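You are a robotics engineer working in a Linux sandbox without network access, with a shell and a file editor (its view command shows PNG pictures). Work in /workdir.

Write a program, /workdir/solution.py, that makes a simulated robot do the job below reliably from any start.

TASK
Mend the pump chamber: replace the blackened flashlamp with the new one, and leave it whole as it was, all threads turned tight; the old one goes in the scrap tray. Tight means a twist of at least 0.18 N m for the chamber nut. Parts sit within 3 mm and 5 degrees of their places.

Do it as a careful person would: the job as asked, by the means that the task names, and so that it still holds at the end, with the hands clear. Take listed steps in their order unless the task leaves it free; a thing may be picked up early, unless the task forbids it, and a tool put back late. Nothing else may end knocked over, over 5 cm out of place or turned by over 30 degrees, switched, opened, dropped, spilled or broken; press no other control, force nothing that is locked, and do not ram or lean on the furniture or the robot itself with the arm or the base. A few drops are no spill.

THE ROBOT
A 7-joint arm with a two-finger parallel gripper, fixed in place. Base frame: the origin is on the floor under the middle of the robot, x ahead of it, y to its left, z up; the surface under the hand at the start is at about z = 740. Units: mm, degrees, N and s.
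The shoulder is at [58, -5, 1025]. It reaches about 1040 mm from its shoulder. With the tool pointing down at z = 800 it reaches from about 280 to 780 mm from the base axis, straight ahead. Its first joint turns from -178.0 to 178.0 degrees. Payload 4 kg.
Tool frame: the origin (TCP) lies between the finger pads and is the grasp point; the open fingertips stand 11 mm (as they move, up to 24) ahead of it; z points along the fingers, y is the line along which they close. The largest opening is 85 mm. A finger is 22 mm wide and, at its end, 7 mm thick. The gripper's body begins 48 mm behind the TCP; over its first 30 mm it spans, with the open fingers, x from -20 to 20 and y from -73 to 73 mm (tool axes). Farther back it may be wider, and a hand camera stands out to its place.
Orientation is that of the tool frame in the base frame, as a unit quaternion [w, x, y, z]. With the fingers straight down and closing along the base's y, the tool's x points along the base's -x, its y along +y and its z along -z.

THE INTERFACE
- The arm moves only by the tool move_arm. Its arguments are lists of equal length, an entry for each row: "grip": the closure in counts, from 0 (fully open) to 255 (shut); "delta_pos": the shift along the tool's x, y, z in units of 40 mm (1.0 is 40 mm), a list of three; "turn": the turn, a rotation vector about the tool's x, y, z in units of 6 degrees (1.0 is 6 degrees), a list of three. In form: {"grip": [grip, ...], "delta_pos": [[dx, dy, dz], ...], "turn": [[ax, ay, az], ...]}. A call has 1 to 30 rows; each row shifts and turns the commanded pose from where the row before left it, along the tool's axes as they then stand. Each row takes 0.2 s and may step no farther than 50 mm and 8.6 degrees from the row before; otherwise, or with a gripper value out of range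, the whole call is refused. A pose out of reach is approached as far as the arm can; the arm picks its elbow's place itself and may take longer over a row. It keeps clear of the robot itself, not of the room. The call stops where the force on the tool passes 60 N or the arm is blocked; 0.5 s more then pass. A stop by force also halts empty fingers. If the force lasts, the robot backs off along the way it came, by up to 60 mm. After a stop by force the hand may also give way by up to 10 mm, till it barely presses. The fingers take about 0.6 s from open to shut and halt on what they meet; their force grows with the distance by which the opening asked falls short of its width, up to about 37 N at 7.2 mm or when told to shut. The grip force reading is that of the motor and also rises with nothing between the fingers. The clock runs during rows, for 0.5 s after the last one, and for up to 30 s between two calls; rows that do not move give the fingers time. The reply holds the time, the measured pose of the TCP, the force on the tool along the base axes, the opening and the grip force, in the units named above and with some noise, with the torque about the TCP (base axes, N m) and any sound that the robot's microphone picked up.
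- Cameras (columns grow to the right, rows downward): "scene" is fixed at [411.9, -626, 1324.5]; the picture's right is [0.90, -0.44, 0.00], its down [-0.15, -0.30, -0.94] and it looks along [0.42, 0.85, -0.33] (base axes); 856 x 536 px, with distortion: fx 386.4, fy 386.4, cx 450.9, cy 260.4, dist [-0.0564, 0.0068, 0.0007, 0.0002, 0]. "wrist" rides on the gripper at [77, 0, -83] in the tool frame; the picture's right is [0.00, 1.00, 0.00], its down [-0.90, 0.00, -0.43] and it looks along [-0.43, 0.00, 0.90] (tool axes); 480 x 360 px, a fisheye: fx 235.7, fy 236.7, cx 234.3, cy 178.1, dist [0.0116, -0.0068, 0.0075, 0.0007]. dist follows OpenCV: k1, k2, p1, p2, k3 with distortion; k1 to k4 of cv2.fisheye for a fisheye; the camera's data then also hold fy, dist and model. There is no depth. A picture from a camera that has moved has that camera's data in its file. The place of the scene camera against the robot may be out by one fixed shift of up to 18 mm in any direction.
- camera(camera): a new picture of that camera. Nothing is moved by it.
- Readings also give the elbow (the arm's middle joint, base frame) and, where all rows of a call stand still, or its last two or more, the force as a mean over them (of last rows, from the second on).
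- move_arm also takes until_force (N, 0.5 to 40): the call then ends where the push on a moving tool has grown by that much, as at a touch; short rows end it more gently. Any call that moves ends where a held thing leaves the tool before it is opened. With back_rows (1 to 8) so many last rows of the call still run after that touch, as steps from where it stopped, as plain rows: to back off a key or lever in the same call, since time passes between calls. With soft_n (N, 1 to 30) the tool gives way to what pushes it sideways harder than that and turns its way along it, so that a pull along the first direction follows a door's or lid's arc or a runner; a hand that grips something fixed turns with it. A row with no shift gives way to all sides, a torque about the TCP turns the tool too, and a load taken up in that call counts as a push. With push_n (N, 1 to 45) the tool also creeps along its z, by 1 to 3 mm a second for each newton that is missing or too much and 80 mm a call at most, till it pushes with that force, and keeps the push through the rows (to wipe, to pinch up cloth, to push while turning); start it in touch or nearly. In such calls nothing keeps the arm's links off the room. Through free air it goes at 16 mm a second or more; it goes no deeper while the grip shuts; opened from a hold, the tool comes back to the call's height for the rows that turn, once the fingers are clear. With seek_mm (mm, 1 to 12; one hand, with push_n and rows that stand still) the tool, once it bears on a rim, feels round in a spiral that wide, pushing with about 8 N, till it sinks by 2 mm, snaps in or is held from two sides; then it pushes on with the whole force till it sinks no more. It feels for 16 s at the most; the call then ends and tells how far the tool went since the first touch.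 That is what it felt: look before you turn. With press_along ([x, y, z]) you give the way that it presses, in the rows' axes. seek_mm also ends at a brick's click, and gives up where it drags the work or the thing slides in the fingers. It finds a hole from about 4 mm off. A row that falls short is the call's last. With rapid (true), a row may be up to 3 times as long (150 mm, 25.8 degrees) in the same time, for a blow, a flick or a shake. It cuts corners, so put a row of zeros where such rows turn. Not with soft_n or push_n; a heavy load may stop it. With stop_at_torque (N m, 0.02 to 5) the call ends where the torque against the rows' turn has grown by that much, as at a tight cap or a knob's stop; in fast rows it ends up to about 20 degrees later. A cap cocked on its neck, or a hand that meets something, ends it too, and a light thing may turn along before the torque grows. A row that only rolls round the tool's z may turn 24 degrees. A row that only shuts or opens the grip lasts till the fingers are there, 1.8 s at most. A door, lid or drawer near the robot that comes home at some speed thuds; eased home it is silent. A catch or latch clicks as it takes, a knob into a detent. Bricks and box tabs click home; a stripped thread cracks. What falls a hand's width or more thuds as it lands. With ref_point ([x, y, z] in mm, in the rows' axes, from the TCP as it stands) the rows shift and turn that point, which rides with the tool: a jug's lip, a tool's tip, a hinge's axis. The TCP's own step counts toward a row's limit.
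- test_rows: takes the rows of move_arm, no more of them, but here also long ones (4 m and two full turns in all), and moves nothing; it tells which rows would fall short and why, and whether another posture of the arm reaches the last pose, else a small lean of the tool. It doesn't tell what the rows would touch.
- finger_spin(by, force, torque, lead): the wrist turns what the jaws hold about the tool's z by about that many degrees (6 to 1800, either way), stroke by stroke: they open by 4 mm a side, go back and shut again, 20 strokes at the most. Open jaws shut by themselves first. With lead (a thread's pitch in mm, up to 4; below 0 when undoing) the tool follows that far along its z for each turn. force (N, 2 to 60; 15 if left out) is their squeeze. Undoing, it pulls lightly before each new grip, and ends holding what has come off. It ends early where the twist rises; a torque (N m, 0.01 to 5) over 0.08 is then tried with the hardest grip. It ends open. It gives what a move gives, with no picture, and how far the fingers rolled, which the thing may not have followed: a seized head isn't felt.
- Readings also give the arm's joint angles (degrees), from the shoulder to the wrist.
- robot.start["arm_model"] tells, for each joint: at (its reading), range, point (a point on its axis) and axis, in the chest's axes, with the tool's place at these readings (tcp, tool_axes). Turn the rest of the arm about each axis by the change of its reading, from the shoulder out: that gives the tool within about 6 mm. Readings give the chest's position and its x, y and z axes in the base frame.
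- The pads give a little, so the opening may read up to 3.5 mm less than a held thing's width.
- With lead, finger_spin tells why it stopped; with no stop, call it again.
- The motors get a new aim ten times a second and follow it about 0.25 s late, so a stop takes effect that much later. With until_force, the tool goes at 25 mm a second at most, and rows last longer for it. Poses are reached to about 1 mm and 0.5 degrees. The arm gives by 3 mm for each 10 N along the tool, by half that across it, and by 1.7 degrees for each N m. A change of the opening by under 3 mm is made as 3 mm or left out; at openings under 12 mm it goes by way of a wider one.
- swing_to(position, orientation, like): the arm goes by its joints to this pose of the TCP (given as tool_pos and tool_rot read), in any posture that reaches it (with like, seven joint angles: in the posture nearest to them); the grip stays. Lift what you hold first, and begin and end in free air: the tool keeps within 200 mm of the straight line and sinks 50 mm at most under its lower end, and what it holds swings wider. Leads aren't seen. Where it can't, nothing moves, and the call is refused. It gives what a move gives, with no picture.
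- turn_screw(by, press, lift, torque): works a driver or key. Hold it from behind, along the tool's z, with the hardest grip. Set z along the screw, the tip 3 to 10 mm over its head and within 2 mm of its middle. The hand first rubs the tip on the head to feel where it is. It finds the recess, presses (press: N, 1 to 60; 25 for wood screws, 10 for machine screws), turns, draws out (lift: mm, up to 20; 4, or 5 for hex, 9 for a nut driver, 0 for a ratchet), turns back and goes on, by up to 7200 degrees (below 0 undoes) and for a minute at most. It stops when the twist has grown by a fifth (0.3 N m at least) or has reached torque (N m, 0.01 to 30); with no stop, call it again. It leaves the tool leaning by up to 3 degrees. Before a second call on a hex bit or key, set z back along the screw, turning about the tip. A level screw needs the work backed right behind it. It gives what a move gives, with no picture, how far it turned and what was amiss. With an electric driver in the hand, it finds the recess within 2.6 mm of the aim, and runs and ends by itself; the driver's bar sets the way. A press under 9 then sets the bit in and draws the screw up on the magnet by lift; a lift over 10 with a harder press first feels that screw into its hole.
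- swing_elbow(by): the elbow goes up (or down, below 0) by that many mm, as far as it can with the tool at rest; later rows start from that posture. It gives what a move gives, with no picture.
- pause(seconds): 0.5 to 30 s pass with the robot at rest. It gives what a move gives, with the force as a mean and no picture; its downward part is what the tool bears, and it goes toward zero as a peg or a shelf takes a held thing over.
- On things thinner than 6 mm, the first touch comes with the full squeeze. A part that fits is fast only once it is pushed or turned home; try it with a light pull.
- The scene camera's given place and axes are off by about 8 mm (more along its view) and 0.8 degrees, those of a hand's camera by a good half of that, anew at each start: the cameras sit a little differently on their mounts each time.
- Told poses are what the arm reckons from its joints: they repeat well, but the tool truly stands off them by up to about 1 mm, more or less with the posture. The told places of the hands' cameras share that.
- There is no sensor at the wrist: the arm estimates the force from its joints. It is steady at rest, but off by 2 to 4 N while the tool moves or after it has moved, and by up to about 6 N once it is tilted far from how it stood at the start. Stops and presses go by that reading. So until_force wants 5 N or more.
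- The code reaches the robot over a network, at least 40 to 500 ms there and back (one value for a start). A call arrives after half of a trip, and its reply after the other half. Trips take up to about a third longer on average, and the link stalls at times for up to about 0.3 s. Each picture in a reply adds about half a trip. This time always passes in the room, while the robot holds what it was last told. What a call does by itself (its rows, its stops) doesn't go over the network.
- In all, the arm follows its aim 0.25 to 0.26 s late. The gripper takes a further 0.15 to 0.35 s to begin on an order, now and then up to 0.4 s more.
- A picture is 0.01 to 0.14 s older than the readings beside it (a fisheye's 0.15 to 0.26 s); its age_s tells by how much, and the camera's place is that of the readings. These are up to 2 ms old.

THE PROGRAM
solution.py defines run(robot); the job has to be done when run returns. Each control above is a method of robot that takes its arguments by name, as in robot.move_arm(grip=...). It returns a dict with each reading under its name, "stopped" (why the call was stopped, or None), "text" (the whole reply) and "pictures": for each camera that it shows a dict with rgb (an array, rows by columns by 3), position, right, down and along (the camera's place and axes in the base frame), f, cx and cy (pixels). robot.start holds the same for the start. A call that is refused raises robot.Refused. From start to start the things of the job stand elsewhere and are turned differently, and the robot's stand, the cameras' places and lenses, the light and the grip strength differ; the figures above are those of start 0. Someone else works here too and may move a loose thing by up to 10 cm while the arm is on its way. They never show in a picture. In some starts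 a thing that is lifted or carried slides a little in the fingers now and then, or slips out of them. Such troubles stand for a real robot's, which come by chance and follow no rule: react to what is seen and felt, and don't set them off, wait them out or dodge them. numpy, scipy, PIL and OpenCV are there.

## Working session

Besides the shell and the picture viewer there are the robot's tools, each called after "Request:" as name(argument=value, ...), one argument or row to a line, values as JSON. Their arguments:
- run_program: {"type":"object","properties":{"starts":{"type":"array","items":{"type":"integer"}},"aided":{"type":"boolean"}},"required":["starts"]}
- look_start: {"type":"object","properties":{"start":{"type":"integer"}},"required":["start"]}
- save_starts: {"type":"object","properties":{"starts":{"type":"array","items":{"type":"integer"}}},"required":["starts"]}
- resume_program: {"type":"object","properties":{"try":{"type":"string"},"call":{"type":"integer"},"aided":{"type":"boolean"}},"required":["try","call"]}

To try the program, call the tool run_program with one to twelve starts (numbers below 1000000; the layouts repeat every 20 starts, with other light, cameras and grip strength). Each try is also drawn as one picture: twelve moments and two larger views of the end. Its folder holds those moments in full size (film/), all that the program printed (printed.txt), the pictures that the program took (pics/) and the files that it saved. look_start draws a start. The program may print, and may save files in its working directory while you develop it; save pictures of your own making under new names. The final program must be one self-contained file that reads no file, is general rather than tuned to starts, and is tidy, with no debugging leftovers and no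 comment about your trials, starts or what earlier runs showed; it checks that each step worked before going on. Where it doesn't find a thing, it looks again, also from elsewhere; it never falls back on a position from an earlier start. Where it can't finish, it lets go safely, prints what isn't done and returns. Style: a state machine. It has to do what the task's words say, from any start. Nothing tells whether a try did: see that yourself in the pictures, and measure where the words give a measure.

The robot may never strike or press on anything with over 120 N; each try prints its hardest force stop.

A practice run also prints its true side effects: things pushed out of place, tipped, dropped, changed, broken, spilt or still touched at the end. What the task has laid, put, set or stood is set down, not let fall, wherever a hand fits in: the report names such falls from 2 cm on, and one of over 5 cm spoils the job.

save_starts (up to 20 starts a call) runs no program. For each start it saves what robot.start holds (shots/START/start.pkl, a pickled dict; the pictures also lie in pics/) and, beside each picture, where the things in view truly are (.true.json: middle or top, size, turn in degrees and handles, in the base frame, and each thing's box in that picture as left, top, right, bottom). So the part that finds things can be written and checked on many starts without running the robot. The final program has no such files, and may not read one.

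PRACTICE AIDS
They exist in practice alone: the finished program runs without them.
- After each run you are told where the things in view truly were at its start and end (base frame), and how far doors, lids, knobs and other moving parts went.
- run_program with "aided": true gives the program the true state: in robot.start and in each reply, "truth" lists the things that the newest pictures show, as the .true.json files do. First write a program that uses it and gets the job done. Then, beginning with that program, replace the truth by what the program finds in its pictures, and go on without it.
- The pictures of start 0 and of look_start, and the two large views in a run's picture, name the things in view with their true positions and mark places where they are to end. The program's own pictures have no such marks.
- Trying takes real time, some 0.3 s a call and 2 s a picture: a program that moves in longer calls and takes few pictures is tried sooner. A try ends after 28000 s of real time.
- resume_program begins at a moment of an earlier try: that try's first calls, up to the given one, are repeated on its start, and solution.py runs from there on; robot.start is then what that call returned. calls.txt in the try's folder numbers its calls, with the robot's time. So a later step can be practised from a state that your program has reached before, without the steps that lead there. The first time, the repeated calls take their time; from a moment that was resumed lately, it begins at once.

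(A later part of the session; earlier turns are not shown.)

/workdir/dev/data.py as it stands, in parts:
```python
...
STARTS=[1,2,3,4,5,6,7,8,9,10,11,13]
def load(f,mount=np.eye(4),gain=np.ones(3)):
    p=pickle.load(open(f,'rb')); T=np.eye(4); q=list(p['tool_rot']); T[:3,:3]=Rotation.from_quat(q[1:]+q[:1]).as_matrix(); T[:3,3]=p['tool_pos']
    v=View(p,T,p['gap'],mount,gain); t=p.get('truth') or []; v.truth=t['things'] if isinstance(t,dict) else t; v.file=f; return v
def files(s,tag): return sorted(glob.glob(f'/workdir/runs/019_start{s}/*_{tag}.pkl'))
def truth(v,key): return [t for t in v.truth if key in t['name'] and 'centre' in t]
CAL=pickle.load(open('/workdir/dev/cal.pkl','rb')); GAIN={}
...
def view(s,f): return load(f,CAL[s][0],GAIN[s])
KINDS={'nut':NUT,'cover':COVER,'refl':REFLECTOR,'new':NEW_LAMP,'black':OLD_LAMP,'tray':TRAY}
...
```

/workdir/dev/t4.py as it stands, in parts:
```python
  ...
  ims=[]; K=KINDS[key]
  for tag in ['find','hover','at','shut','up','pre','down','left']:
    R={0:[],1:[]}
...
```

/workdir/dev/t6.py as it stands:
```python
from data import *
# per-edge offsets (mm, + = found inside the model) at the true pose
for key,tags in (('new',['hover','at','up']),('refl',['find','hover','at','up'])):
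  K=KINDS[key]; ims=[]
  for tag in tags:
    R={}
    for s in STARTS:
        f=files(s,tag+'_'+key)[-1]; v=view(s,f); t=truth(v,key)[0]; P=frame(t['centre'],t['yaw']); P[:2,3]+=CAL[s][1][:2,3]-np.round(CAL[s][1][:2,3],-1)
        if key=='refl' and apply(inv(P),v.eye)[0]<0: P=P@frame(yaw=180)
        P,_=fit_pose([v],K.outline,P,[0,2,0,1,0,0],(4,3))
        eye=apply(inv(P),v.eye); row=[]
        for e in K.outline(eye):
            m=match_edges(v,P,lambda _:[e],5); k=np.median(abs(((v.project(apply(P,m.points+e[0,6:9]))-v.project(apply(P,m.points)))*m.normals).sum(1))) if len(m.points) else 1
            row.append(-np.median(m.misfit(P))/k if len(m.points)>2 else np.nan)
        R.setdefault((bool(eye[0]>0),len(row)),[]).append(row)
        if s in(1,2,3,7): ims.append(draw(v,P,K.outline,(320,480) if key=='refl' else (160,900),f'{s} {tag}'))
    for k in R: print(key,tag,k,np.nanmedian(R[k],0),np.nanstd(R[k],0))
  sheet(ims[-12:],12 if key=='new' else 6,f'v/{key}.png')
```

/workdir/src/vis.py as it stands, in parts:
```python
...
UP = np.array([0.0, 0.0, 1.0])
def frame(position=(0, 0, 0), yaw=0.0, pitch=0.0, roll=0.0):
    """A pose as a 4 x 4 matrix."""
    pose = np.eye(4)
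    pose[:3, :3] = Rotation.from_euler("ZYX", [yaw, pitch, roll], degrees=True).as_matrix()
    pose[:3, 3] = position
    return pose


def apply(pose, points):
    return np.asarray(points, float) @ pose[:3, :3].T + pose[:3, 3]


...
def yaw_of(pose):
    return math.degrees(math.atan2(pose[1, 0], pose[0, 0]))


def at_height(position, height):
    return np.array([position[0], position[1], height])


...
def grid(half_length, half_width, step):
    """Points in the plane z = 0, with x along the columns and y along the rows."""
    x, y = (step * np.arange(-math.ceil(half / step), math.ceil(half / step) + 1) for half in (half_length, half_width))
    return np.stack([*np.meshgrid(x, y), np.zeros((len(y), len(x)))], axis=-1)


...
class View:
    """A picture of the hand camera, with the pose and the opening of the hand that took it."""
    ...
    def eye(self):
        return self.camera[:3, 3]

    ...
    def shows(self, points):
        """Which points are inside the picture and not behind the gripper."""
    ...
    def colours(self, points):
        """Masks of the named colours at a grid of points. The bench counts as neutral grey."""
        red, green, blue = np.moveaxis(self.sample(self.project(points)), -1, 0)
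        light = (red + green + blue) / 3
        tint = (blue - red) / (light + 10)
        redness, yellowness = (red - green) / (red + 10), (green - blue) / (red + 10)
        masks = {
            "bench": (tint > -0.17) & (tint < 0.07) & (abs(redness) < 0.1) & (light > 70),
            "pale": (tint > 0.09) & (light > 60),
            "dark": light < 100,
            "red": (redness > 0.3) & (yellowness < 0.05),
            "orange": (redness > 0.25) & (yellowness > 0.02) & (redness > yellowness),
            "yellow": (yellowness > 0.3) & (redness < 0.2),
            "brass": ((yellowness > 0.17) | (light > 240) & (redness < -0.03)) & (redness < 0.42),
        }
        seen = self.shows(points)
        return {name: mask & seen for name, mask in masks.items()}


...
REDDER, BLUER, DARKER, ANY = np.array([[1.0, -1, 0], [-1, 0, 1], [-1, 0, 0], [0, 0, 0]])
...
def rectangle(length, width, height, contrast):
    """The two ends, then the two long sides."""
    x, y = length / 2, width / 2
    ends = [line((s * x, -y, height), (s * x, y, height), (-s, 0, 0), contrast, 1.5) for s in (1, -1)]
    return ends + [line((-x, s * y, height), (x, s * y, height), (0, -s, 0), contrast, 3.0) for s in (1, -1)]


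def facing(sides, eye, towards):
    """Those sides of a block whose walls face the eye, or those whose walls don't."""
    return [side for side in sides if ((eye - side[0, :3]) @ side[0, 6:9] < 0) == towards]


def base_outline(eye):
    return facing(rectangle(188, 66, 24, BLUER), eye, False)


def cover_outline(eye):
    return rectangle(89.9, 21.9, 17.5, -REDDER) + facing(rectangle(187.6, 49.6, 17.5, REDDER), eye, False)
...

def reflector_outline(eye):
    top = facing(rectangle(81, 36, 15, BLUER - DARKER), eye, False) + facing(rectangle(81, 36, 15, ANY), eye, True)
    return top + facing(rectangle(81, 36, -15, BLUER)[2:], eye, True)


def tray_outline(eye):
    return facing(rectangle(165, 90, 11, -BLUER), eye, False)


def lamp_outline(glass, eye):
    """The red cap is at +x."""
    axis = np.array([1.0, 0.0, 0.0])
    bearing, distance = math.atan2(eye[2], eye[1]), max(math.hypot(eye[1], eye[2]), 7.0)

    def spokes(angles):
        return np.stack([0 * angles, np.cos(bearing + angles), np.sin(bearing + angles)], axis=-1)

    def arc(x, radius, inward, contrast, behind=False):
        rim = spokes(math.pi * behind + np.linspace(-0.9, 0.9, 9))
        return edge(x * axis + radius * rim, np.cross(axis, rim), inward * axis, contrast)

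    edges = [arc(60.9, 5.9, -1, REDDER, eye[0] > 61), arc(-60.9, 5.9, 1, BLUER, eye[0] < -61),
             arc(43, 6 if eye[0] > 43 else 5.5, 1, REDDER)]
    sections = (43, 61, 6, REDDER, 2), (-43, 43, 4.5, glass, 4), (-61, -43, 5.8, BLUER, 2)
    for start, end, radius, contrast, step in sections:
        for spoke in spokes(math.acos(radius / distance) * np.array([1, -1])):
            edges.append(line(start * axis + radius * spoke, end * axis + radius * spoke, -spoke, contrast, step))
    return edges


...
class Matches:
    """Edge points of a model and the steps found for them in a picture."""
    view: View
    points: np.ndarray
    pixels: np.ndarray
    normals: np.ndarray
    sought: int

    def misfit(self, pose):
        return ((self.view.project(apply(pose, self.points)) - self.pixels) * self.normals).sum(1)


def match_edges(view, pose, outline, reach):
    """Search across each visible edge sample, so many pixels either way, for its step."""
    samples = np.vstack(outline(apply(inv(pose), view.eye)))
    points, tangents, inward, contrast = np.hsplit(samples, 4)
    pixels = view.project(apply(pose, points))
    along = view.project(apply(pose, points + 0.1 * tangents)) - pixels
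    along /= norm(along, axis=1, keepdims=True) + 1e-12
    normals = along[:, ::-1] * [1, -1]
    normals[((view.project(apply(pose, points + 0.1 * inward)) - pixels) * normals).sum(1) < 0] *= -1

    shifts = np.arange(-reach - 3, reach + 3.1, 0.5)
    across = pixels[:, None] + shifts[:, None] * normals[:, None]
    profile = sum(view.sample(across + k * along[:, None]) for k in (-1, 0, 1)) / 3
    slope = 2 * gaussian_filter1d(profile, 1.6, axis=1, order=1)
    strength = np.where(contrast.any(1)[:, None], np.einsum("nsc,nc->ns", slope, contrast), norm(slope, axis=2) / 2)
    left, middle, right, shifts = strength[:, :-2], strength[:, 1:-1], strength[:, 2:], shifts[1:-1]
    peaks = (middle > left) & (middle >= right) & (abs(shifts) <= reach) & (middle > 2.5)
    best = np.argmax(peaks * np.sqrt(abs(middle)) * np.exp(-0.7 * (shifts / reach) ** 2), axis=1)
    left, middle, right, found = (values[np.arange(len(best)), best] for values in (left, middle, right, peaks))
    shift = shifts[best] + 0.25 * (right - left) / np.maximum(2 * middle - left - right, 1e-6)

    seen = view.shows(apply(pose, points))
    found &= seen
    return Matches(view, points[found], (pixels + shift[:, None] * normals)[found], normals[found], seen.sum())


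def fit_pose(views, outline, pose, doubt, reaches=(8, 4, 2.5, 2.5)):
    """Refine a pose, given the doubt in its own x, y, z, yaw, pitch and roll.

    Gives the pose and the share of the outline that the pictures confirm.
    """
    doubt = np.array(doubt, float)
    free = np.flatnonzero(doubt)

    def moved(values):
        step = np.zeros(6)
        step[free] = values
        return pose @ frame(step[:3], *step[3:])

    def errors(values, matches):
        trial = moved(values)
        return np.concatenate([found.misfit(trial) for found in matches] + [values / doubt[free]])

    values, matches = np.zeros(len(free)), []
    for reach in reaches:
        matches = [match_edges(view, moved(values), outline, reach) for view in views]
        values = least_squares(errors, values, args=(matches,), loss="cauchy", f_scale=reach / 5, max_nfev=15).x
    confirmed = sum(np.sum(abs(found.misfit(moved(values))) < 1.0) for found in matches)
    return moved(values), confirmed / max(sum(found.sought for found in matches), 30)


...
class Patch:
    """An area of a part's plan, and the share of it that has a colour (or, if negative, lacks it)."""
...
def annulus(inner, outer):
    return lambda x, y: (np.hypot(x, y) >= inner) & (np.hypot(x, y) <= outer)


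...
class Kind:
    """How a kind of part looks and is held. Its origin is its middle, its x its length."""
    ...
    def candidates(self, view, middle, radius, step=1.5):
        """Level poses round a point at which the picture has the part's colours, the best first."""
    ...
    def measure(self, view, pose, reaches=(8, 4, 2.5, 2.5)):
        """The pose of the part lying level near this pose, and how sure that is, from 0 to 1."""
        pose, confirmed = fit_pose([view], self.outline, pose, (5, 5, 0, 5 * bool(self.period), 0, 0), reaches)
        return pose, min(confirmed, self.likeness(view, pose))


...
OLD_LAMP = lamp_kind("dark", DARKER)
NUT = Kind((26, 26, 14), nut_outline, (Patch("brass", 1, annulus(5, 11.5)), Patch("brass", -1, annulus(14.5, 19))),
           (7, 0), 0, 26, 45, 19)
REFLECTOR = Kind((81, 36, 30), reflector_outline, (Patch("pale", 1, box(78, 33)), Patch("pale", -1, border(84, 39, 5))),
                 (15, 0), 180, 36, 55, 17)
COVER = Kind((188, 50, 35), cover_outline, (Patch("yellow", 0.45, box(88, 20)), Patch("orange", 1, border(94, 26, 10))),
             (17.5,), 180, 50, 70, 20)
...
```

View /workdir/v/refl.png

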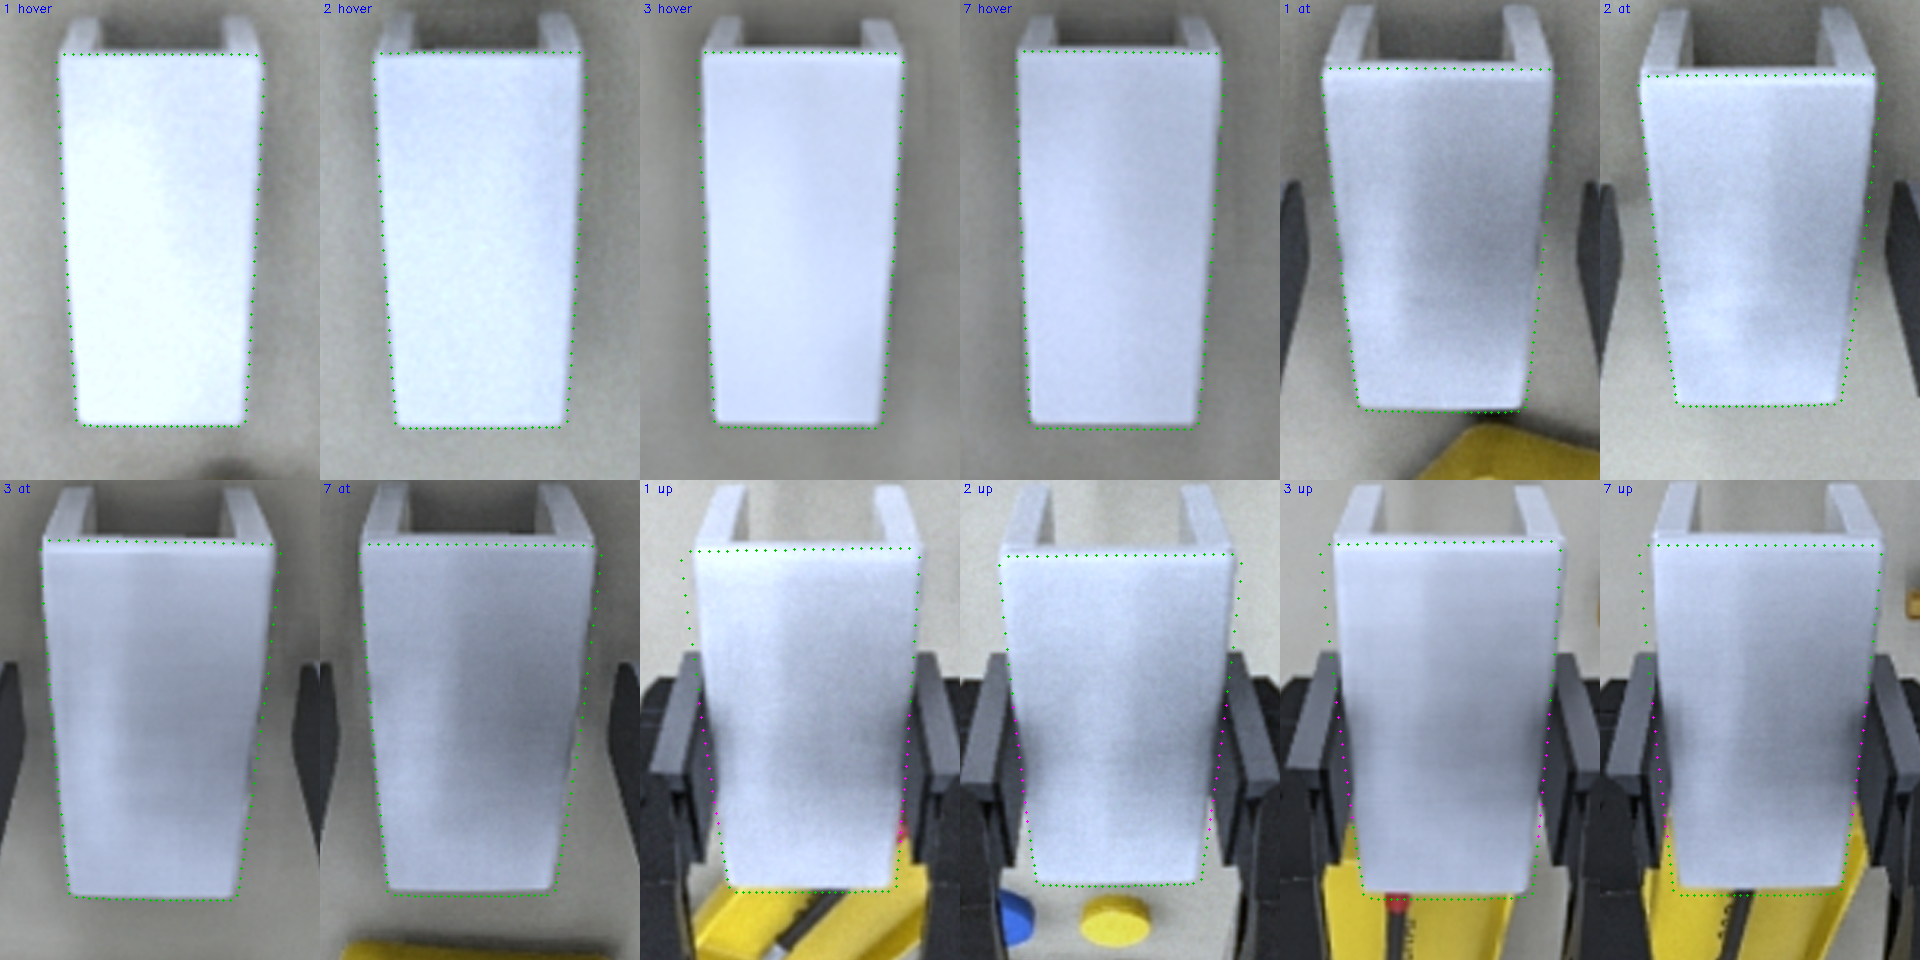

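```bash
cd /workdir && python3 - <<'E'
import re
s=open('src/vis.py').read()
a=s.index('def reflector_outline'); b=s.index('def tray_outline')
s=s[:a]+'''def reflector_outline(eye):
    """An upturned channel: at its near end the underside of the roof stands out."""
    contrast = BLUER - 0.4 * DARKER
    near = rectangle(80.6, 24, 11, contrast)[:2] + rectangle(80.6, 35.6, -15, contrast)[2:]
    return facing(rectangle(80.6, 35.4, 14.2, contrast), eye, False) + facing(near, eye, True)


'''+s[b:]
a=s.index('    edges = [arc(60.9'); b=s.index('        for spoke in spokes')
s=s[:a]+'''    edges = [arc(60.5, 5.9, -1, REDDER, eye[0] > 61), arc(42.1, 6 if eye[0] > 42 else 4.8, 1, REDDER),
             arc(-60.5, 5.8, 1, BLUER)]
    for start, end, radius, contrast, step in (42, 60.5, 5.8, REDDER, 2), (-42, 42, 4.35, glass, 4):
'''+s[b:]
open('src/vis.py','w').write(s)
E
python3 dev/t6.py 2>/dev/null; sed -i "s/for tag in \['find','hover','at','shut','up','pre','down','left'\]/for tag in ['hover','at','shut','up','pre','down','left']/" dev/t4.py; python3 dev/t4.py new,refl; python3 dev/t4.py black | head -4
```

```text
new hover (False, 7) [ 0.17 -0.16 -0.01  0.1   0.11  0.11  0.1 ] [0.49 0.58 0.48 0.07 0.1  0.06 0.08]
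new hover (True, 7) [0.27 0.08 0.1  0.03 0.05 0.12 0.12] [0.54 0.41 0.85 0.07 0.05 0.07 0.05]
new at (False, 7) [ 0.    0.38 -0.43  0.09  0.08 -0.25 -0.25] [0.42 0.52 0.42 0.04 0.07 0.09 0.09]
new at (True, 7) [ 0.05 -0.03  0.42 -0.03 -0.01 -0.25 -0.27] [0.55 0.32 0.91 0.02 0.01 0.03 0.05]
new up (False, 7) [ 0.19 -0.08 -0.46   nan  0.04  0.06  0.04] [0.58 0.68 0.42  nan 0.05 0.09 0.06]
new up (True, 7) [ 0.   -0.04  0.01  0.02  0.03  0.11  0.01] [0.3  0.3  0.54 0.04 0.01 0.09 0.1 ]
refl find (True, 4) [0.36 0.02 0.03 0.03] [0.3  0.08 0.08 0.36]
refl hover (True, 4) [0.19 0.04 0.04 0.1 ] [0.33 0.04 0.04 0.36]
refl at (True, 4) [-0.18  0.05  0.12  0.04] [0.41 0.04 0.08 0.36]
refl up (True, 4) [-0.06  0.12  0.26  0.46] [0.66 0.04 0.17 0.3 ]
new hover be 13 mean [ 0.19 -0.16 -0.   -0.36  0.96  0.97] sd [0.51 0.44 0.   0.19] min [0.9  0.94]
new at be 12 mean [ 0.28 -0.05 -0.   -0.39  0.94  0.87] sd [0.35 0.4  0.   0.18] min [0.87 0.74]
new shut be 12 mean [ 0.31  0.03  0.   -0.19  0.9   0.88] sd [0.48 0.34 0.   0.22] min [0.79 0.74]
new up be 12 mean [ 0.34 -0.21 -0.12 -0.16  0.93  0.89] sd [0.41 0.36 0.39 0.15] min [0.83 0.78]
new pre CH 12 mean [ 0.43  0.31 -0.42 -0.21  0.71  0.88] sd [0.3  0.31 0.63 0.2 ] min [0.49 0.71]
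new down CH 12 mean [-0.28  0.05  0.02  0.01  0.74  0.89] sd [1.14 0.38 0.81 0.27] min [0.58 0.78]
new left CH 12 mean [ 0.54 -0.44 -0.    0.29  0.53  0.96] sd [0.52 0.8  0.   0.75] min [0.43 0.92]
refl hover be 12 mean [-0.19 -0.43 -0.   -0.24  1.    0.98] sd [0.46 0.31 0.   0.22] min [1.   0.97]
refl hover CH 12 mean [-0.15 -1.36 -0.   -0.5   0.64  0.99] sd [0.3  0.29 0.   0.21] min [0.56 0.98]
refl at be 12 mean [-0.24 -0.23 -0.   -0.15  0.96  0.96] sd [0.44 0.26 0.   0.27] min [0.95 0.96]
refl at CH 12 mean [-0.22 -1.03 -0.   -0.85  0.61  0.98] sd [0.35 0.29 0.   0.22] min [0.49 0.98]
refl shut be 12 mean [-0.17 -0.   -0.   -0.16  1.    0.96] sd [0.38 0.35 0.   0.17] min [0.99 0.96]
refl shut CH 12 mean [-0.19 -0.6  -0.   -1.21  0.81  0.98] sd [0.36 0.19 0.   0.14] min [0.73 0.96]
refl up be 12 mean [-0.82  0.07  0.59 -0.07  0.93  0.96] sd [0.44 0.33 0.47 0.14] min [0.89 0.94]
refl up CH 12 mean [-0.3  -0.14  0.24 -0.05  0.91  0.99] sd [0.47 0.24 0.3  0.2 ] min [0.86 0.98]
refl pre be 12 mean [-0.29 -0.08  0.08 -0.1   0.93  0.96] sd [0.52 0.41 0.4  0.11] min [0.89 0.94]
refl pre CH 12 mean [-0.49 -0.25  0.29  0.11  0.69  1.  ] sd [0.39 0.46 0.37 0.34] min [0.62 1.  ]
refl down be 12 mean [-0.37 -0.12  0.12 -0.18  1.    0.96] sd [0.45 0.4  0.25 0.1 ] min [0.99 0.96]
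refl down CH 12 mean [-0.47 -0.63  0.24 -1.02  0.73  0.99] sd [0.48 0.36 0.29 0.41] min [0.61 0.99]
refl left be 12 mean [-0.11 -0.4  -0.   -0.25  1.    0.98] sd [0.42 0.38 0.   0.23] min [1.   0.97]
refl left CH 12 mean [-0.16 -1.48 -0.   -0.55  0.62  0.99] sd [0.46 0.36 0.01 0.3 ] min [0.55 0.99]
black hover CH 12 mean [-0.11 -0.08  0.   -0.25  0.84  0.76] sd [0.23 0.29 0.   0.12] min [0.78 0.48]
black at CH 12 mean [-0.1  -0.03  0.   -0.12  0.77  0.97] sd [0.29 0.24 0.   0.12] min [0.72 0.9 ]
black shut CH 12 mean [-0.43 -0.21  0.    0.05  0.7   0.96] sd [0.5  0.63 0.   0.85] min [0.51 0.88]
black up CH 12 mean [-0.21  0.03 -0.18 -0.11  0.81  0.96] sd [0.67 0.27 0.47 0.17] min [0.67 0.87]
```

```bash
cd /workdir && cat > dev/t7.py <<'E'
from data import *
import json,time
t0=time.time(); R=[]
for i in range(20):
    st=pickle.load(open(f'shots/{i}/start.pkl','rb')); q=list(st['tool_rot']); T=frame(st['tool_pos']); T[:3,:3]=Rotation.from_quat(q[1:]+q[:1]).as_matrix()
    v=View(st['pictures']['wrist'],T,85,np.eye(4),np.ones(3)); v.truth=json.load(open(f'shots/{i}/pics/000_wrist.true.json'))['things']; C=truth(v,'cover')[0]['centre']
    c=list(COVER.candidates(v,at_height(T[:3,3],783.5),500,3)); P,q=fit_pose([v],COVER.outline,c[0][0],(10,10,10,5,0,0))
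    R.append([len(c),c[0][1],norm(c[0][0][:3,3]-C),q,norm(P[:3,3]-C),COVER.measure(v,c[0][0])[1],*T[:3,3]])
R=np.array(R); print('start',R.min(0),R.max(0),time.time()-t0)
for key,tags,z in (('new',['high','find_new'],746),('tray',['high','tray','left_black'],751),('nut',['find_nut','high'],747),('refl',['find_refl'],755),('cover',['find_cover'],757.5)):
  K=KINDS[key]
  for tag in tags:
    R=[];F=[];miss=[]; t0=time.time()
    for s in STARTS:
        fs=files(s,tag)
        for f in (fs[-1:] if key in('refl','cover') else fs[-2:] if key=='nut' else fs[:3]):
            v=view(s,f); T=[t for t in truth(v,key) if abs(t['centre'][2]-z)<2]
            mid,rad=(at_height(CAL[s][1][:3,3],z),350) if tag=='high' else (at_height(v.tool[:3,3],z),150); hit=set()
            for P,b in K.candidates(v,mid,rad,2 if tag=='high' else 1.5):
                Q,q=K.measure(v,P); d=[norm(Q[:3,3]-t['centre']) for t in T]
                if d and min(d)<10: R.append([b,q,min(d),norm((P-Q)[:3,3])]); hit.add(int(np.argmin(d)))
                else: F.append([b,q,min(d+[999]),s])
            miss+=[(s,f[-12:-9]) for i,t in enumerate(T) if i not in hit and v.shows(apply(frame(t['centre'],t['yaw']),grid(K.size[0]/2,K.size[1]/2,4))).all()]
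    R=np.array(R); print(key,tag,len(R),'min',R.min(0),'med',np.median(R,0),'max',R.max(0),'miss',miss,'false',len(F),np.array(sorted(F,key=lambda r:-r[0]*r[1])[:3]).round(2).tolist(),round(time.time()-t0))
for s in STARTS:
    L=[]
    for f in files(s,'hover_black')+files(s,'at_black')+files(s,'pre_new')+files(s,'left_new')+files(s,'pre_refl')[-1:]+files(s,'left_refl')[-1:]:
        P,q=fit_pose([view(s,f)],base_outline,CAL[s][1]@frame(-61*UP),(2,2,0,1,0,0),(4,2.5)); D=inv(CAL[s][1])@P; L.append([D[0,3],D[1,3],yaw_of(D),q])
    print(s,*np.array(L).T.round(1))
E
python3 dev/t7.py
```

```text
start [   4.      0.64    2.34    0.63    4.      0.64  333.9  -297.3  1007.5 ] [   6.      1.     33.75    0.94   33.57    0.94  538.3   298.1  1112.  ] 18.22598671913147
new high 25 min [0.34 0.76 0.41 0.43] med [1.   0.95 1.   2.32] max [1.   0.99 3.19 5.2 ] miss [] false 79 [[0.74, 0.61, 106.97, 7.0], [0.64, 0.53, 102.62, 7.0], [0.34, 0.36, 102.74, 8.0]] 89
new find_new 13 min [0.98 0.89 0.05 0.24] med [1.   0.94 0.61 1.28] max [1.   0.99 1.32 3.07] miss [] false 38 [[0.45, 0.48, 149.26, 13.0], [0.43, 0.41, 151.22, 9.0], [0.48, 0.37, 150.61, 2.0]] 12
tray high 67 min [0.33 0.22 1.23 1.07] med [ 0.72  0.99  2.52 19.36] max [ 1.    1.    9.23 31.15] miss [] false 62 [[0.7, 0.9, 41.03, 10.0], [0.69, 0.78, 40.86, 3.0], [0.62, 0.85, 41.72, 3.0]] 24
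tray tray 19 min [0.62 0.8  0.35 0.28] med [1.   0.91 0.69 2.65] max [ 1.    0.94  1.79 20.77] miss [] false 53 [[0.79, 0.7, 17.37, 2.0], [0.76, 0.71, 18.33, 6.0], [0.83, 0.65, 22.81, 10.0]] 7
tray left_black 12 min [0.62 0.57 0.07 2.12] med [0.66 0.83 0.58 3.25] max [0.69 0.93 1.67 4.27] miss [] false 60 [[0.57, 0.64, 44.85, 6.0], [0.59, 0.61, 44.71, 11.0], [0.56, 0.64, 45.41, 3.0]] 7
nut find_nut 24 min [0.51 0.44 0.26 0.43] med [0.79 0.77 0.68 1.2 ] max [0.9  0.84 1.26 3.22] miss [] false 98 [[0.59, 0.58, 144.48, 5.0], [0.58, 0.47, 151.16, 13.0], [0.52, 0.47, 134.96, 1.0]] 3
nut high 24 min [1.   0.92 0.31 0.3 ] med [1.   0.97 0.96 1.29] max [1.   0.98 1.96 2.04] miss [] false 120 [[0.73, 0.6, 278.22, 7.0], [0.7, 0.59, 268.85, 6.0], [0.7, 0.59, 268.65, 6.0]] 4
refl find_refl 12 min [0.99 0.99 0.19 0.21] med [0.99 0.99 0.69 0.66] max [0.99 0.99 1.05 1.39] miss [] false 60 [[0.63, 0.57, 15.3, 2.0], [0.63, 0.56, 15.66, 13.0], [0.64, 0.55, 16.78, 9.0]] 5
cover find_cover 12 min [0.79 0.8  0.53 0.33] med [1.   1.   0.78 0.96] max [1.   1.   1.2  2.34] miss [] false 60 [[0.92, 0.73, 16.3, 10.0], [0.92, 0.73, 15.54, 8.0], [0.92, 0.72, 17.66, 2.0]] 7
1 [-0.9 -0.5  0.1  0.4 -0.5 -0.5] [-0.5 -0.  -0.1  0.1 -0.1 -0.3] [-0.2 -0.   0.2 -0.1 -0.1  0. ] [0.8 0.8 0.8 0.8 0.7 0.9]
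2 [-0.5 -0.5 -0.2 -0.5 -0.3 -0.4] [ 0.   0.1 -0.4  0.  -0.3  0.1] [-0.   0.1  0.1  0.1  0.  -0. ] [0.8 0.8 0.9 0.8 0.7 0.9]
3 [-0.5 -0.2 -0.5 -0.6 -0.6 -0.6] [-0.5 -0.4 -0.5 -0.3 -0.8 -0.6] [-0.  -0.  -0.1 -0.   0.   0. ] [0.8 0.8 0.8 0.8 0.6 0.9]
4 [-0.4 -0.3 -0.3 -0.4 -0.4 -0.4] [-0.3  0.  -0.2 -0.4  0.3  0. ] [ 0.   0.  -0.  -0.1 -0.   0. ] [0.8 0.7 0.9 0.9 0.7 0.9]
5 [-0.3 -0.5  0.1  0.3 -0.5 -0.3] [-0.2 -0.2  0.2  0.1 -0.3 -0.4] [-0.   0.1 -0.1 -0.  -0.   0.1] [0.8 0.8 0.9 0.8 0.7 0.9]
6 [-0.7 -0.7  0.1  0.3 -0.6 -0.7] [-0.3 -0.4  0.2  0.  -0.4 -0.3] [-0.1  0.1 -0.2  0.   0.2  0.1] [0.9 0.6 0.8 0.9 0.6 0.8]
7 [-0.5 -0.3  0.6  0.8 -0.5 -0.3] [-0.1  0.1  0.2  0.1  0.2 -0.1] [ 0.  -0.   0.1  0.1  0.   0. ] [0.8 0.7 0.8 0.8 0.6 0.9]
8 [-0.2 -0.5 -0.6 -0.5 -0.6 -0.5] [-0.2 -0.1  0.1  0.1  0.  -0.1] [0.1 0.1 0.  0.1 0.  0. ] [0.9 0.7 0.9 0.9 0.7 0.9]
9 [-1.  -0.6  0.5  0.4 -0.4 -0.8] [-0.3  0.1 -0.2 -0.1 -0.2 -0.1] [-0.1 -0.1 -0.1  0.  -0.1 -0. ] [0.8 0.7 0.8 0.8 0.6 0.9]
10 [-0.6 -0.8 -0.5 -0.6 -0.7 -0.7] [ 0.3  0.4 -0.1 -0.1 -0.2  0. ] [-0.1 -0.  -0.2 -0.1 -0.1 -0.1] [0.8 0.8 0.9 0.8 0.7 0.8]
11 [-0.7 -0.7  0.5  0.5 -0.3 -0.4] [-0.2  0.1 -0.   0.1 -0.2 -0.2] [ 0.1  0.1 -0.1  0.1  0.1  0.1] [0.8 0.7 0.9 0.9 0.7 0.9]
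13 [-0.7 -0.5  0.1  0.5 -0.7 -0.5] [-0.2 -0.1 -0.4 -0.3 -0.2 -0.2] [ 0.   0.1 -0.   0.  -0.1  0. ] [0.8 0.7 0.8 0.8 0.6 0.8]
```

```bash
cd /workdir && python3 - <<'E'
s=open('src/vis.py').read()
def sub(a,b):
    global s
    assert s.count(a)==1,a
    s=s.replace(a,b)
sub('''def base_outline(eye):
    return facing(rectangle(188, 66, 24, BLUER), eye, False)


''','')
sub('''        masks = {
''','''        brass = (yellowness > 0.17) & (yellowness > redness)
        masks = {
''')
sub('''            "brass": ((yellowness > 0.17) | (light > 240) & (redness < -0.03)) & (redness < 0.42),
''','''            "brass": brass,
            "brass or glare": brass | (light > 190),
            "brass or dark": brass | (light < 120),
''')
sub('''    normals: np.ndarray
    sought: int
''','''    normals: np.ndarray
    shares: np.ndarray  # of the visible outline, in which each edge counts alike
''')
sub('''* self.normals).sum(1)

''','''* self.normals).sum(1)

    def confirmed(self, pose):
        return self.shares[abs(self.misfit(pose)) < 1.0].sum()

''')
sub('''    samples = np.vstack(outline(apply(inv(pose), view.eye)))
    points, tangents, inward, contrast = np.hsplit(samples, 4)
''','''    edges = outline(apply(inv(pose), view.eye))
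    points, tangents, inward, contrast = np.hsplit(np.vstack(edges), 4)
''')
sub('''    found &= seen
    return Matches(view, points[found], (pixels + shift[:, None] * normals)[found], normals[found], seen.sum())
''','''    owner = np.repeat(np.arange(len(edges)), [len(samples) for samples in edges])
    shares = seen / np.maximum(np.bincount(owner, seen), 8)[owner]
    shares /= max(shares.sum(), 1.9)
    found &= seen
    return Matches(view, points[found], (pixels + shift[:, None] * normals)[found], normals[found], shares[found])
''')
sub('''    confirmed = sum(np.sum(abs(found.misfit(moved(values))) < 1.0) for found in matches)
    return moved(values), confirmed / max(sum(found.sought for found in matches), 30)
''','''    return moved(values), np.mean([found.confirmed(moved(values)) for found in matches])
''')
a=s.index('NUT = Kind'); b=s.index('REFLECTOR = Kind')
s=s[:a]+'''NUT = Kind((26, 26, 14), nut_outline,
           (Patch("brass or glare", 1, annulus(5, 11.5)), Patch("brass or dark", 0.5, annulus(0, 2.3)),
            Patch("brass", -1, annulus(14.5, 19))),
           (7,), 0, 26, 45, 19)
'''+s[b:]
open('src/vis.py','w').write(s)
t=open('dev/t7.py').read(); t=t[:t.rindex('for s in STARTS:\n    L=[]')]
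t=t.replace("c=list(COVER.candidates(v,at_height(T[:3,3],783.5),500,3));","c=sorted(COVER.candidates(v,at_height(T[:3,3],783.5),500,3),key=lambda c:-c[1]*COVER.measure(v,c[0])[1]);")
open('dev/t7.py','w').write(t)
E
python3 dev/t7.py & python3 dev/t4.py nut,new,refl,black | sed 's/mean.*sd/sd/' | grep -v -e ' up ' -e ' down '; wait
```

```text
nut hover be 25 sd [0.48 0.41 0.   1.28] min [1. 1.]
nut hover CH 24 sd [0.27 0.39 0.   1.36] min [0.94 1.  ]
nut at be 24 sd [0.54 0.3  0.   1.16] min [0.92 1.  ]
nut at CH 24 sd [0.32 0.37 0.   1.27] min [0.9 1. ]
nut shut be 24 sd [0.49 0.41 0.   1.11] min [0.85 1.  ]
nut shut CH 24 sd [0.33 0.24 0.   1.13] min [0.89 1.  ]
nut pre be 24 sd [0.53 0.35 0.58 0.  ] min [0.84 1.  ]
nut pre CH 24 sd [0.51 0.32 0.54 0.  ] min [0.9 1. ]
nut left be 24 sd [0.52 0.39 0.   1.03] min [1. 1.]
nut left CH 24 sd [0.38 0.3  0.   1.07] min [0.97 1.  ]
new hover be 13 sd [0.51 0.44 0.   0.19] min [0.91 0.94]
new at be 12 sd [0.36 0.4  0.   0.18] min [0.84 0.74]
new shut be 12 sd [0.48 0.36 0.   0.28] min [0.81 0.74]
new pre CH 12 sd [0.32 0.34 0.64 0.2 ] min [0.47 0.71]
new left CH 12 sd [0.53 0.79 0.   0.68] min [0.51 0.92]
refl hover be 12 sd [0.46 0.31 0.   0.22] min [1.   0.97]
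refl hover CH 12 sd [0.3  0.29 0.   0.22] min [0.61 0.98]
refl at be 12 sd [0.44 0.26 0.   0.27] min [0.95 0.96]
refl at CH 12 sd [0.36 0.6  0.   0.74] min [0.53 0.97]
refl shut be 12 sd [0.38 0.35 0.   0.17] min [0.99 0.96]
refl shut CH 12 sd [0.36 0.19 0.   0.14] min [0.72 0.96]
refl pre be 12 sd [0.52 0.41 0.4  0.11] min [0.88 0.94]
refl pre CH 12 sd [0.39 0.45 0.36 0.34] min [0.62 1.  ]
refl left be 12 sd [0.42 0.38 0.   0.23] min [1.   0.97]
refl left CH 12 sd [0.46 0.36 0.01 0.3 ] min [0.55 0.99]
black hover CH 12 sd [0.23 0.3  0.   0.12] min [0.71 0.48]
black at CH 12 sd [0.29 0.24 0.   0.12] min [0.66 0.9 ]
black shut CH 12 sd [0.52 0.69 0.   0.94] min [0.42 0.87]
black pre be 12 sd [0.58 0.26 0.56 0.27] min [0.91 0.97]
black left be 12 sd [0.36 0.42 0.   0.24] min [0.94 0.84]
start [   4.      0.59    2.34    0.9     4.      0.75  333.9  -297.3  1007.5 ] [   6.      1.     18.33    1.     13.82    1.    538.3   298.1  1112.  ] 17.935319900512695
new high 25 min [0.34 0.69 0.41 0.43] med [1.   0.95 1.   2.32] max [1.   0.99 3.19 5.2 ] miss [] false 79 [[0.74, 0.64, 106.97, 7.0], [0.64, 0.53, 102.62, 7.0], [0.34, 0.47, 102.74, 8.0]] 81
new find_new 13 min [0.98 0.91 0.05 0.24] med [1.   0.95 0.61 1.28] max [1.   0.99 1.32 3.07] miss [] false 38 [[0.45, 0.49, 149.26, 13.0], [0.5, 0.43, 125.63, 13.0], [0.51, 0.37, 154.76, 13.0]] 11
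tray high 67 min [0.33 0.28 1.23 1.07] med [ 0.72  0.98  2.52 19.36] max [ 1.    1.    9.23 31.15] miss [] false 62 [[0.69, 0.88, 40.86, 3.0], [0.62, 0.92, 41.72, 3.0], [0.72, 0.73, 35.72, 8.0]] 22
tray tray 19 min [0.62 0.75 0.35 0.28] med [1.   0.91 0.69 2.65] max [ 1.    0.94  1.79 20.77] miss [] false 53 [[0.83, 0.67, 22.81, 10.0], [0.77, 0.68, 25.38, 3.0], [0.82, 0.64, 22.21, 11.0]] 6
tray left_black 12 min [0.62 0.46 0.07 2.12] med [0.66 0.83 0.58 3.25] max [0.69 0.94 1.67 4.27] miss [] false 60 [[0.62, 0.56, 24.79, 5.0], [0.59, 0.57, 44.71, 11.0], [0.59, 0.56, 46.36, 5.0]] 6
nut find_nut 24 min [0.99 0.94 0.26 0.96] med [1.   1.   0.68 1.69] max [1.   1.   1.26 2.77] miss [] false 93 [[0.65, 0.59, 80.22, 4.0], [0.68, 0.55, 79.44, 10.0], [0.66, 0.56, 78.83, 7.0]] 2
nut high 24 min [0.96 0.95 0.3  1.37] med [0.98 0.98 0.96 2.25] max [0.99 0.99 1.97 3.31] miss [] false 120 [[0.85, 0.68, 403.65, 4.0], [0.84, 0.61, 413.26, 10.0], [0.81, 0.61, 401.31, 4.0]] 3
refl find_refl 12 min [0.99 0.99 0.19 0.21] med [0.99 0.99 0.69 0.66] max [0.99 0.99 1.05 1.39] miss [] false 60 [[0.63, 0.55, 15.3, 2.0], [0.64, 0.53, 16.78, 9.0], [0.63, 0.54, 15.99, 4.0]] 4
cover find_cover 12 min [0.79 0.8  0.53 0.33] med [1.   1.   0.78 0.96] max [1.   1.   1.2  2.34] miss [] false 60 [[0.92, 0.59, 16.3, 10.0], [0.92, 0.57, 17.66, 2.0], [0.92, 0.56, 15.54, 8.0]] 6
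```

```bash
cd /workdir && grep -l finger_spin dev/e*.py; grep -h -i -e "rolled" runs/0{04,05,09,10,11,12}_start0/printed.txt | cut -c1-330 | head -24; python3 - <<'E'
import sys; sys.path.insert(0,'dev')
from data import *
for f,pts in (('009_cal',[(215,208),(195,258),(165,265),(62,318)]),('013_at_nut',[(172,215),(158,255),(105,262),(36,350)]),('003_cal',[(130,226),(112,266),(68,275)])):
    v=view(1,f'runs/019_start1/{f}.pkl'); T=inv(v.tool)@v.camera
    for p in pts:
        d=(np.array(p)-v.centre)/v.focal; r=norm(d); ray=T[:3,:3]@np.r_[d/r*np.sin(r),np.cos(r)]; print(f,v.gap,T[:3,3]+ray*(13-T[0,3])/ray[0])
E
```

```text
dev/e2.py
dev/e3.py
dev/e8.py
start t 137.5 p [440.8, -99.9, 832.0] ypr [-90.2, -0.2, -0.6] F [0.62, -0.48, -2.08] T [0.12, 0.12, 0.1] gap 38.3 0.0 J [-36, 33, -30, 112, 25, 41, 80] {'fingers rolled': -360.0, 'strokes': 4}
spin t 178.6 p [440.9, -100.9, 833.7] ypr [-90.2, -0.2, -0.6] F [0.75, 1.99, -1.0] T [-0.27, 0.15, 0.05] gap 38.3 0.1 J [-36, 33, -30, 112, 25, 42, 81] {'fingers rolled': -360.0, 'strokes': 4}
spin t 219.2 p [441.0, -100.1, 834.6] ypr [-90.2, -0.5, -0.6] F [0.96, 0.85, 1.55] T [0.09, 0.27, -0.07] gap 38.3 0.0 J [-36, 33, -30, 112, 25, 42, 80] {'fingers rolled': -360.0, 'strokes': 4}
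spin t 259.9 p [441.0, -100.8, 836.5] ypr [-90.3, -0.5, -0.6] F [0.68, -0.49, 1.36] T [0.05, 0.13, 0.0] gap 38.3 0.1 J [-36, 33, -30, 112, 25, 42, 80] {'fingers rolled': -360.0, 'strokes': 4}
spin t 268.4 p [441.0, -100.1, 841.8] ypr [19.6, 1.0, -0.2] F [0.8, 0.4, -2.0] T [0.18, 0.13, -0.14] gap 25.9 37.0 J [-54, 45, -62, 111, 50, 57, 167] {'stopped': 'it has come off its thread and is still held', 'fingers rolled': -110.0, 'strokes': 2}
fingers rolled: -110.0
rolled t 312.4 p [440.3, 61.9, 829.4] ypr [-29.7, -0.1, 0.0] F [-0.5, 3.6, 0.1] T [0.07, 0.04, -0.1] gap 25.6 37.3 J [-36, 60, -80, 114, 66, 70, 79] {}
rolled t 326.1 p [439.9, 62.0, 829.6] ypr [-29.8, -0.1, 0.1] F [2.4, 3.3, 0.2] T [-0.06, 0.22, -0.01] gap 25.9 36.8 J [-34, 53, -72, 114, 59, 61, 84] {}
rolled t 339.0 p [440.0, 61.7, 831.0] ypr [-29.7, 0.1, 0.2] F [1.4, 2.5, 0.5] T [0.16, 0.27, -0.04] gap 25.9 36.8 J [-34, 52, -70, 114, 58, 60, 86] {}
rolled t 352.0 p [440.0, 62.0, 832.0] ypr [-29.3, 0.0, 0.5] F [-0.5, 6.4, 0.7] T [-0.23, 0.38, -0.08] gap 25.6 37.3 J [-35, 53, -72, 114, 59, 62, 85] {}
rolled t 365.5 p [439.9, 62.2, 832.3] ypr [-29.5, 0.2, 0.2] F [0.7, 4.5, 0.1] T [0.0, 0.47, -0.16] gap 25.9 36.8 J [-35, 53, -73, 114, 59, 62, 85] {}
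rolled t 379.0 p [440.2, 62.0, 833.1] ypr [-29.9, 0.2, 0.2] F [-0.7, 7.0, 0.8] T [-0.21, 0.05, 0.16] gap 25.6 37.0 J [-36, 56, -76, 114, 61, 65, 82] {}
rolled t 393.0 p [440.4, 61.7, 834.8] ypr [-29.9, 0.1, 0.2] F [2.4, 4.5, 1.9] T [-0.25, 0.3, -0.1] gap 25.6 37.0 J [-36, 56, -76, 114, 61, 66, 82] {}
rolled t 405.4 p [439.9, 61.8, 835.6] ypr [-29.5, 0.3, 0.5] F [-1.3, 4.1, 0.6] T [-0.09, 0.26, -0.09] gap 25.9 36.9 J [-36, 55, -75, 114, 60, 65, 84] {}
rolled t 418.7 p [440.8, 61.2, 836.3] ypr [-29.7, 0.4, 0.0] F [0.1, 3.3, 1.0] T [-0.01, 0.08, -0.12] gap 25.9 36.5 J [-35, 53, -73, 113, 58, 63, 85] {}
spin t 784.8 p [440.7, -100.5, 827.3] ypr [-123.7, 0.2, 0.8] F [1.7, 0.79, 1.95] T [0.0, 0.35, 0.03] gap 38.3 0.0 J [-38, 34, -33, 114, 29, 39, 44] {'fingers rolled': '720.0', 'strokes': '5'}
spin t 835.2 p [440.7, -100.0, 825.3] ypr [56.0, -0.5, -1.0] F [1.5, 1.42, -0.33] T [-0.18, 0.17, 0.05] gap 38.3 0.1 J [6, 31, 30, 116, -25, 38, -84] {'fingers rolled': '720.0', 'strokes': '5'}
spin t 864.0 p [440.5, -100.3, 825.2] ypr [85.4, -0.1, -0.6] F [1.96, 2.69, 1.17] T [-0.31, 0.33, 0.02] gap 38.3 0.1 J [2, 31, 23, 116, -20, 37, -60] {'stopped': 'the twist at the wrist rose to the torque asked for', 'fingers rolled': '186.0', 'strokes': '4'}
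fingers rolled: 186.0
spin t 876.7 p [440.6, -100.3, 825.1] ypr [80.3, -0.1, -0.2] F [1.88, -0.56, 1.76] T [0.13, 0.33, 0.02] gap 38.3 0.1 J [3, 31, 25, 115, -21, 38, -64] {'stopped': 'the twist at the wrist rose to the torque asked for', 'fingers rolled': '1.0', 'strokes': '2'}
009_cal 0.0 [13.   -8.65 15.77]
009_cal 0.0 [ 13.   -14.48 -22.58]
009_cal 0.0 [ 13.   -26.41 -27.58]
009_cal 0.0 [ 13.   -60.33 -61.67]
013_at_nut 45.1 [ 13.   -31.1    8.96]
013_at_nut 45.1 [ 13.   -30.81 -21.55]
013_at_nut 45.1 [ 13.   -54.23 -29.13]
013_at_nut 45.1 [ 13.   -65.03 -77.95]
003_cal 85.1 [ 13.   -51.5   -3.32]
003_cal 85.1 [ 13.   -49.58 -31.78]
003_cal 85.1 [ 13.   -68.79 -41.35]
```

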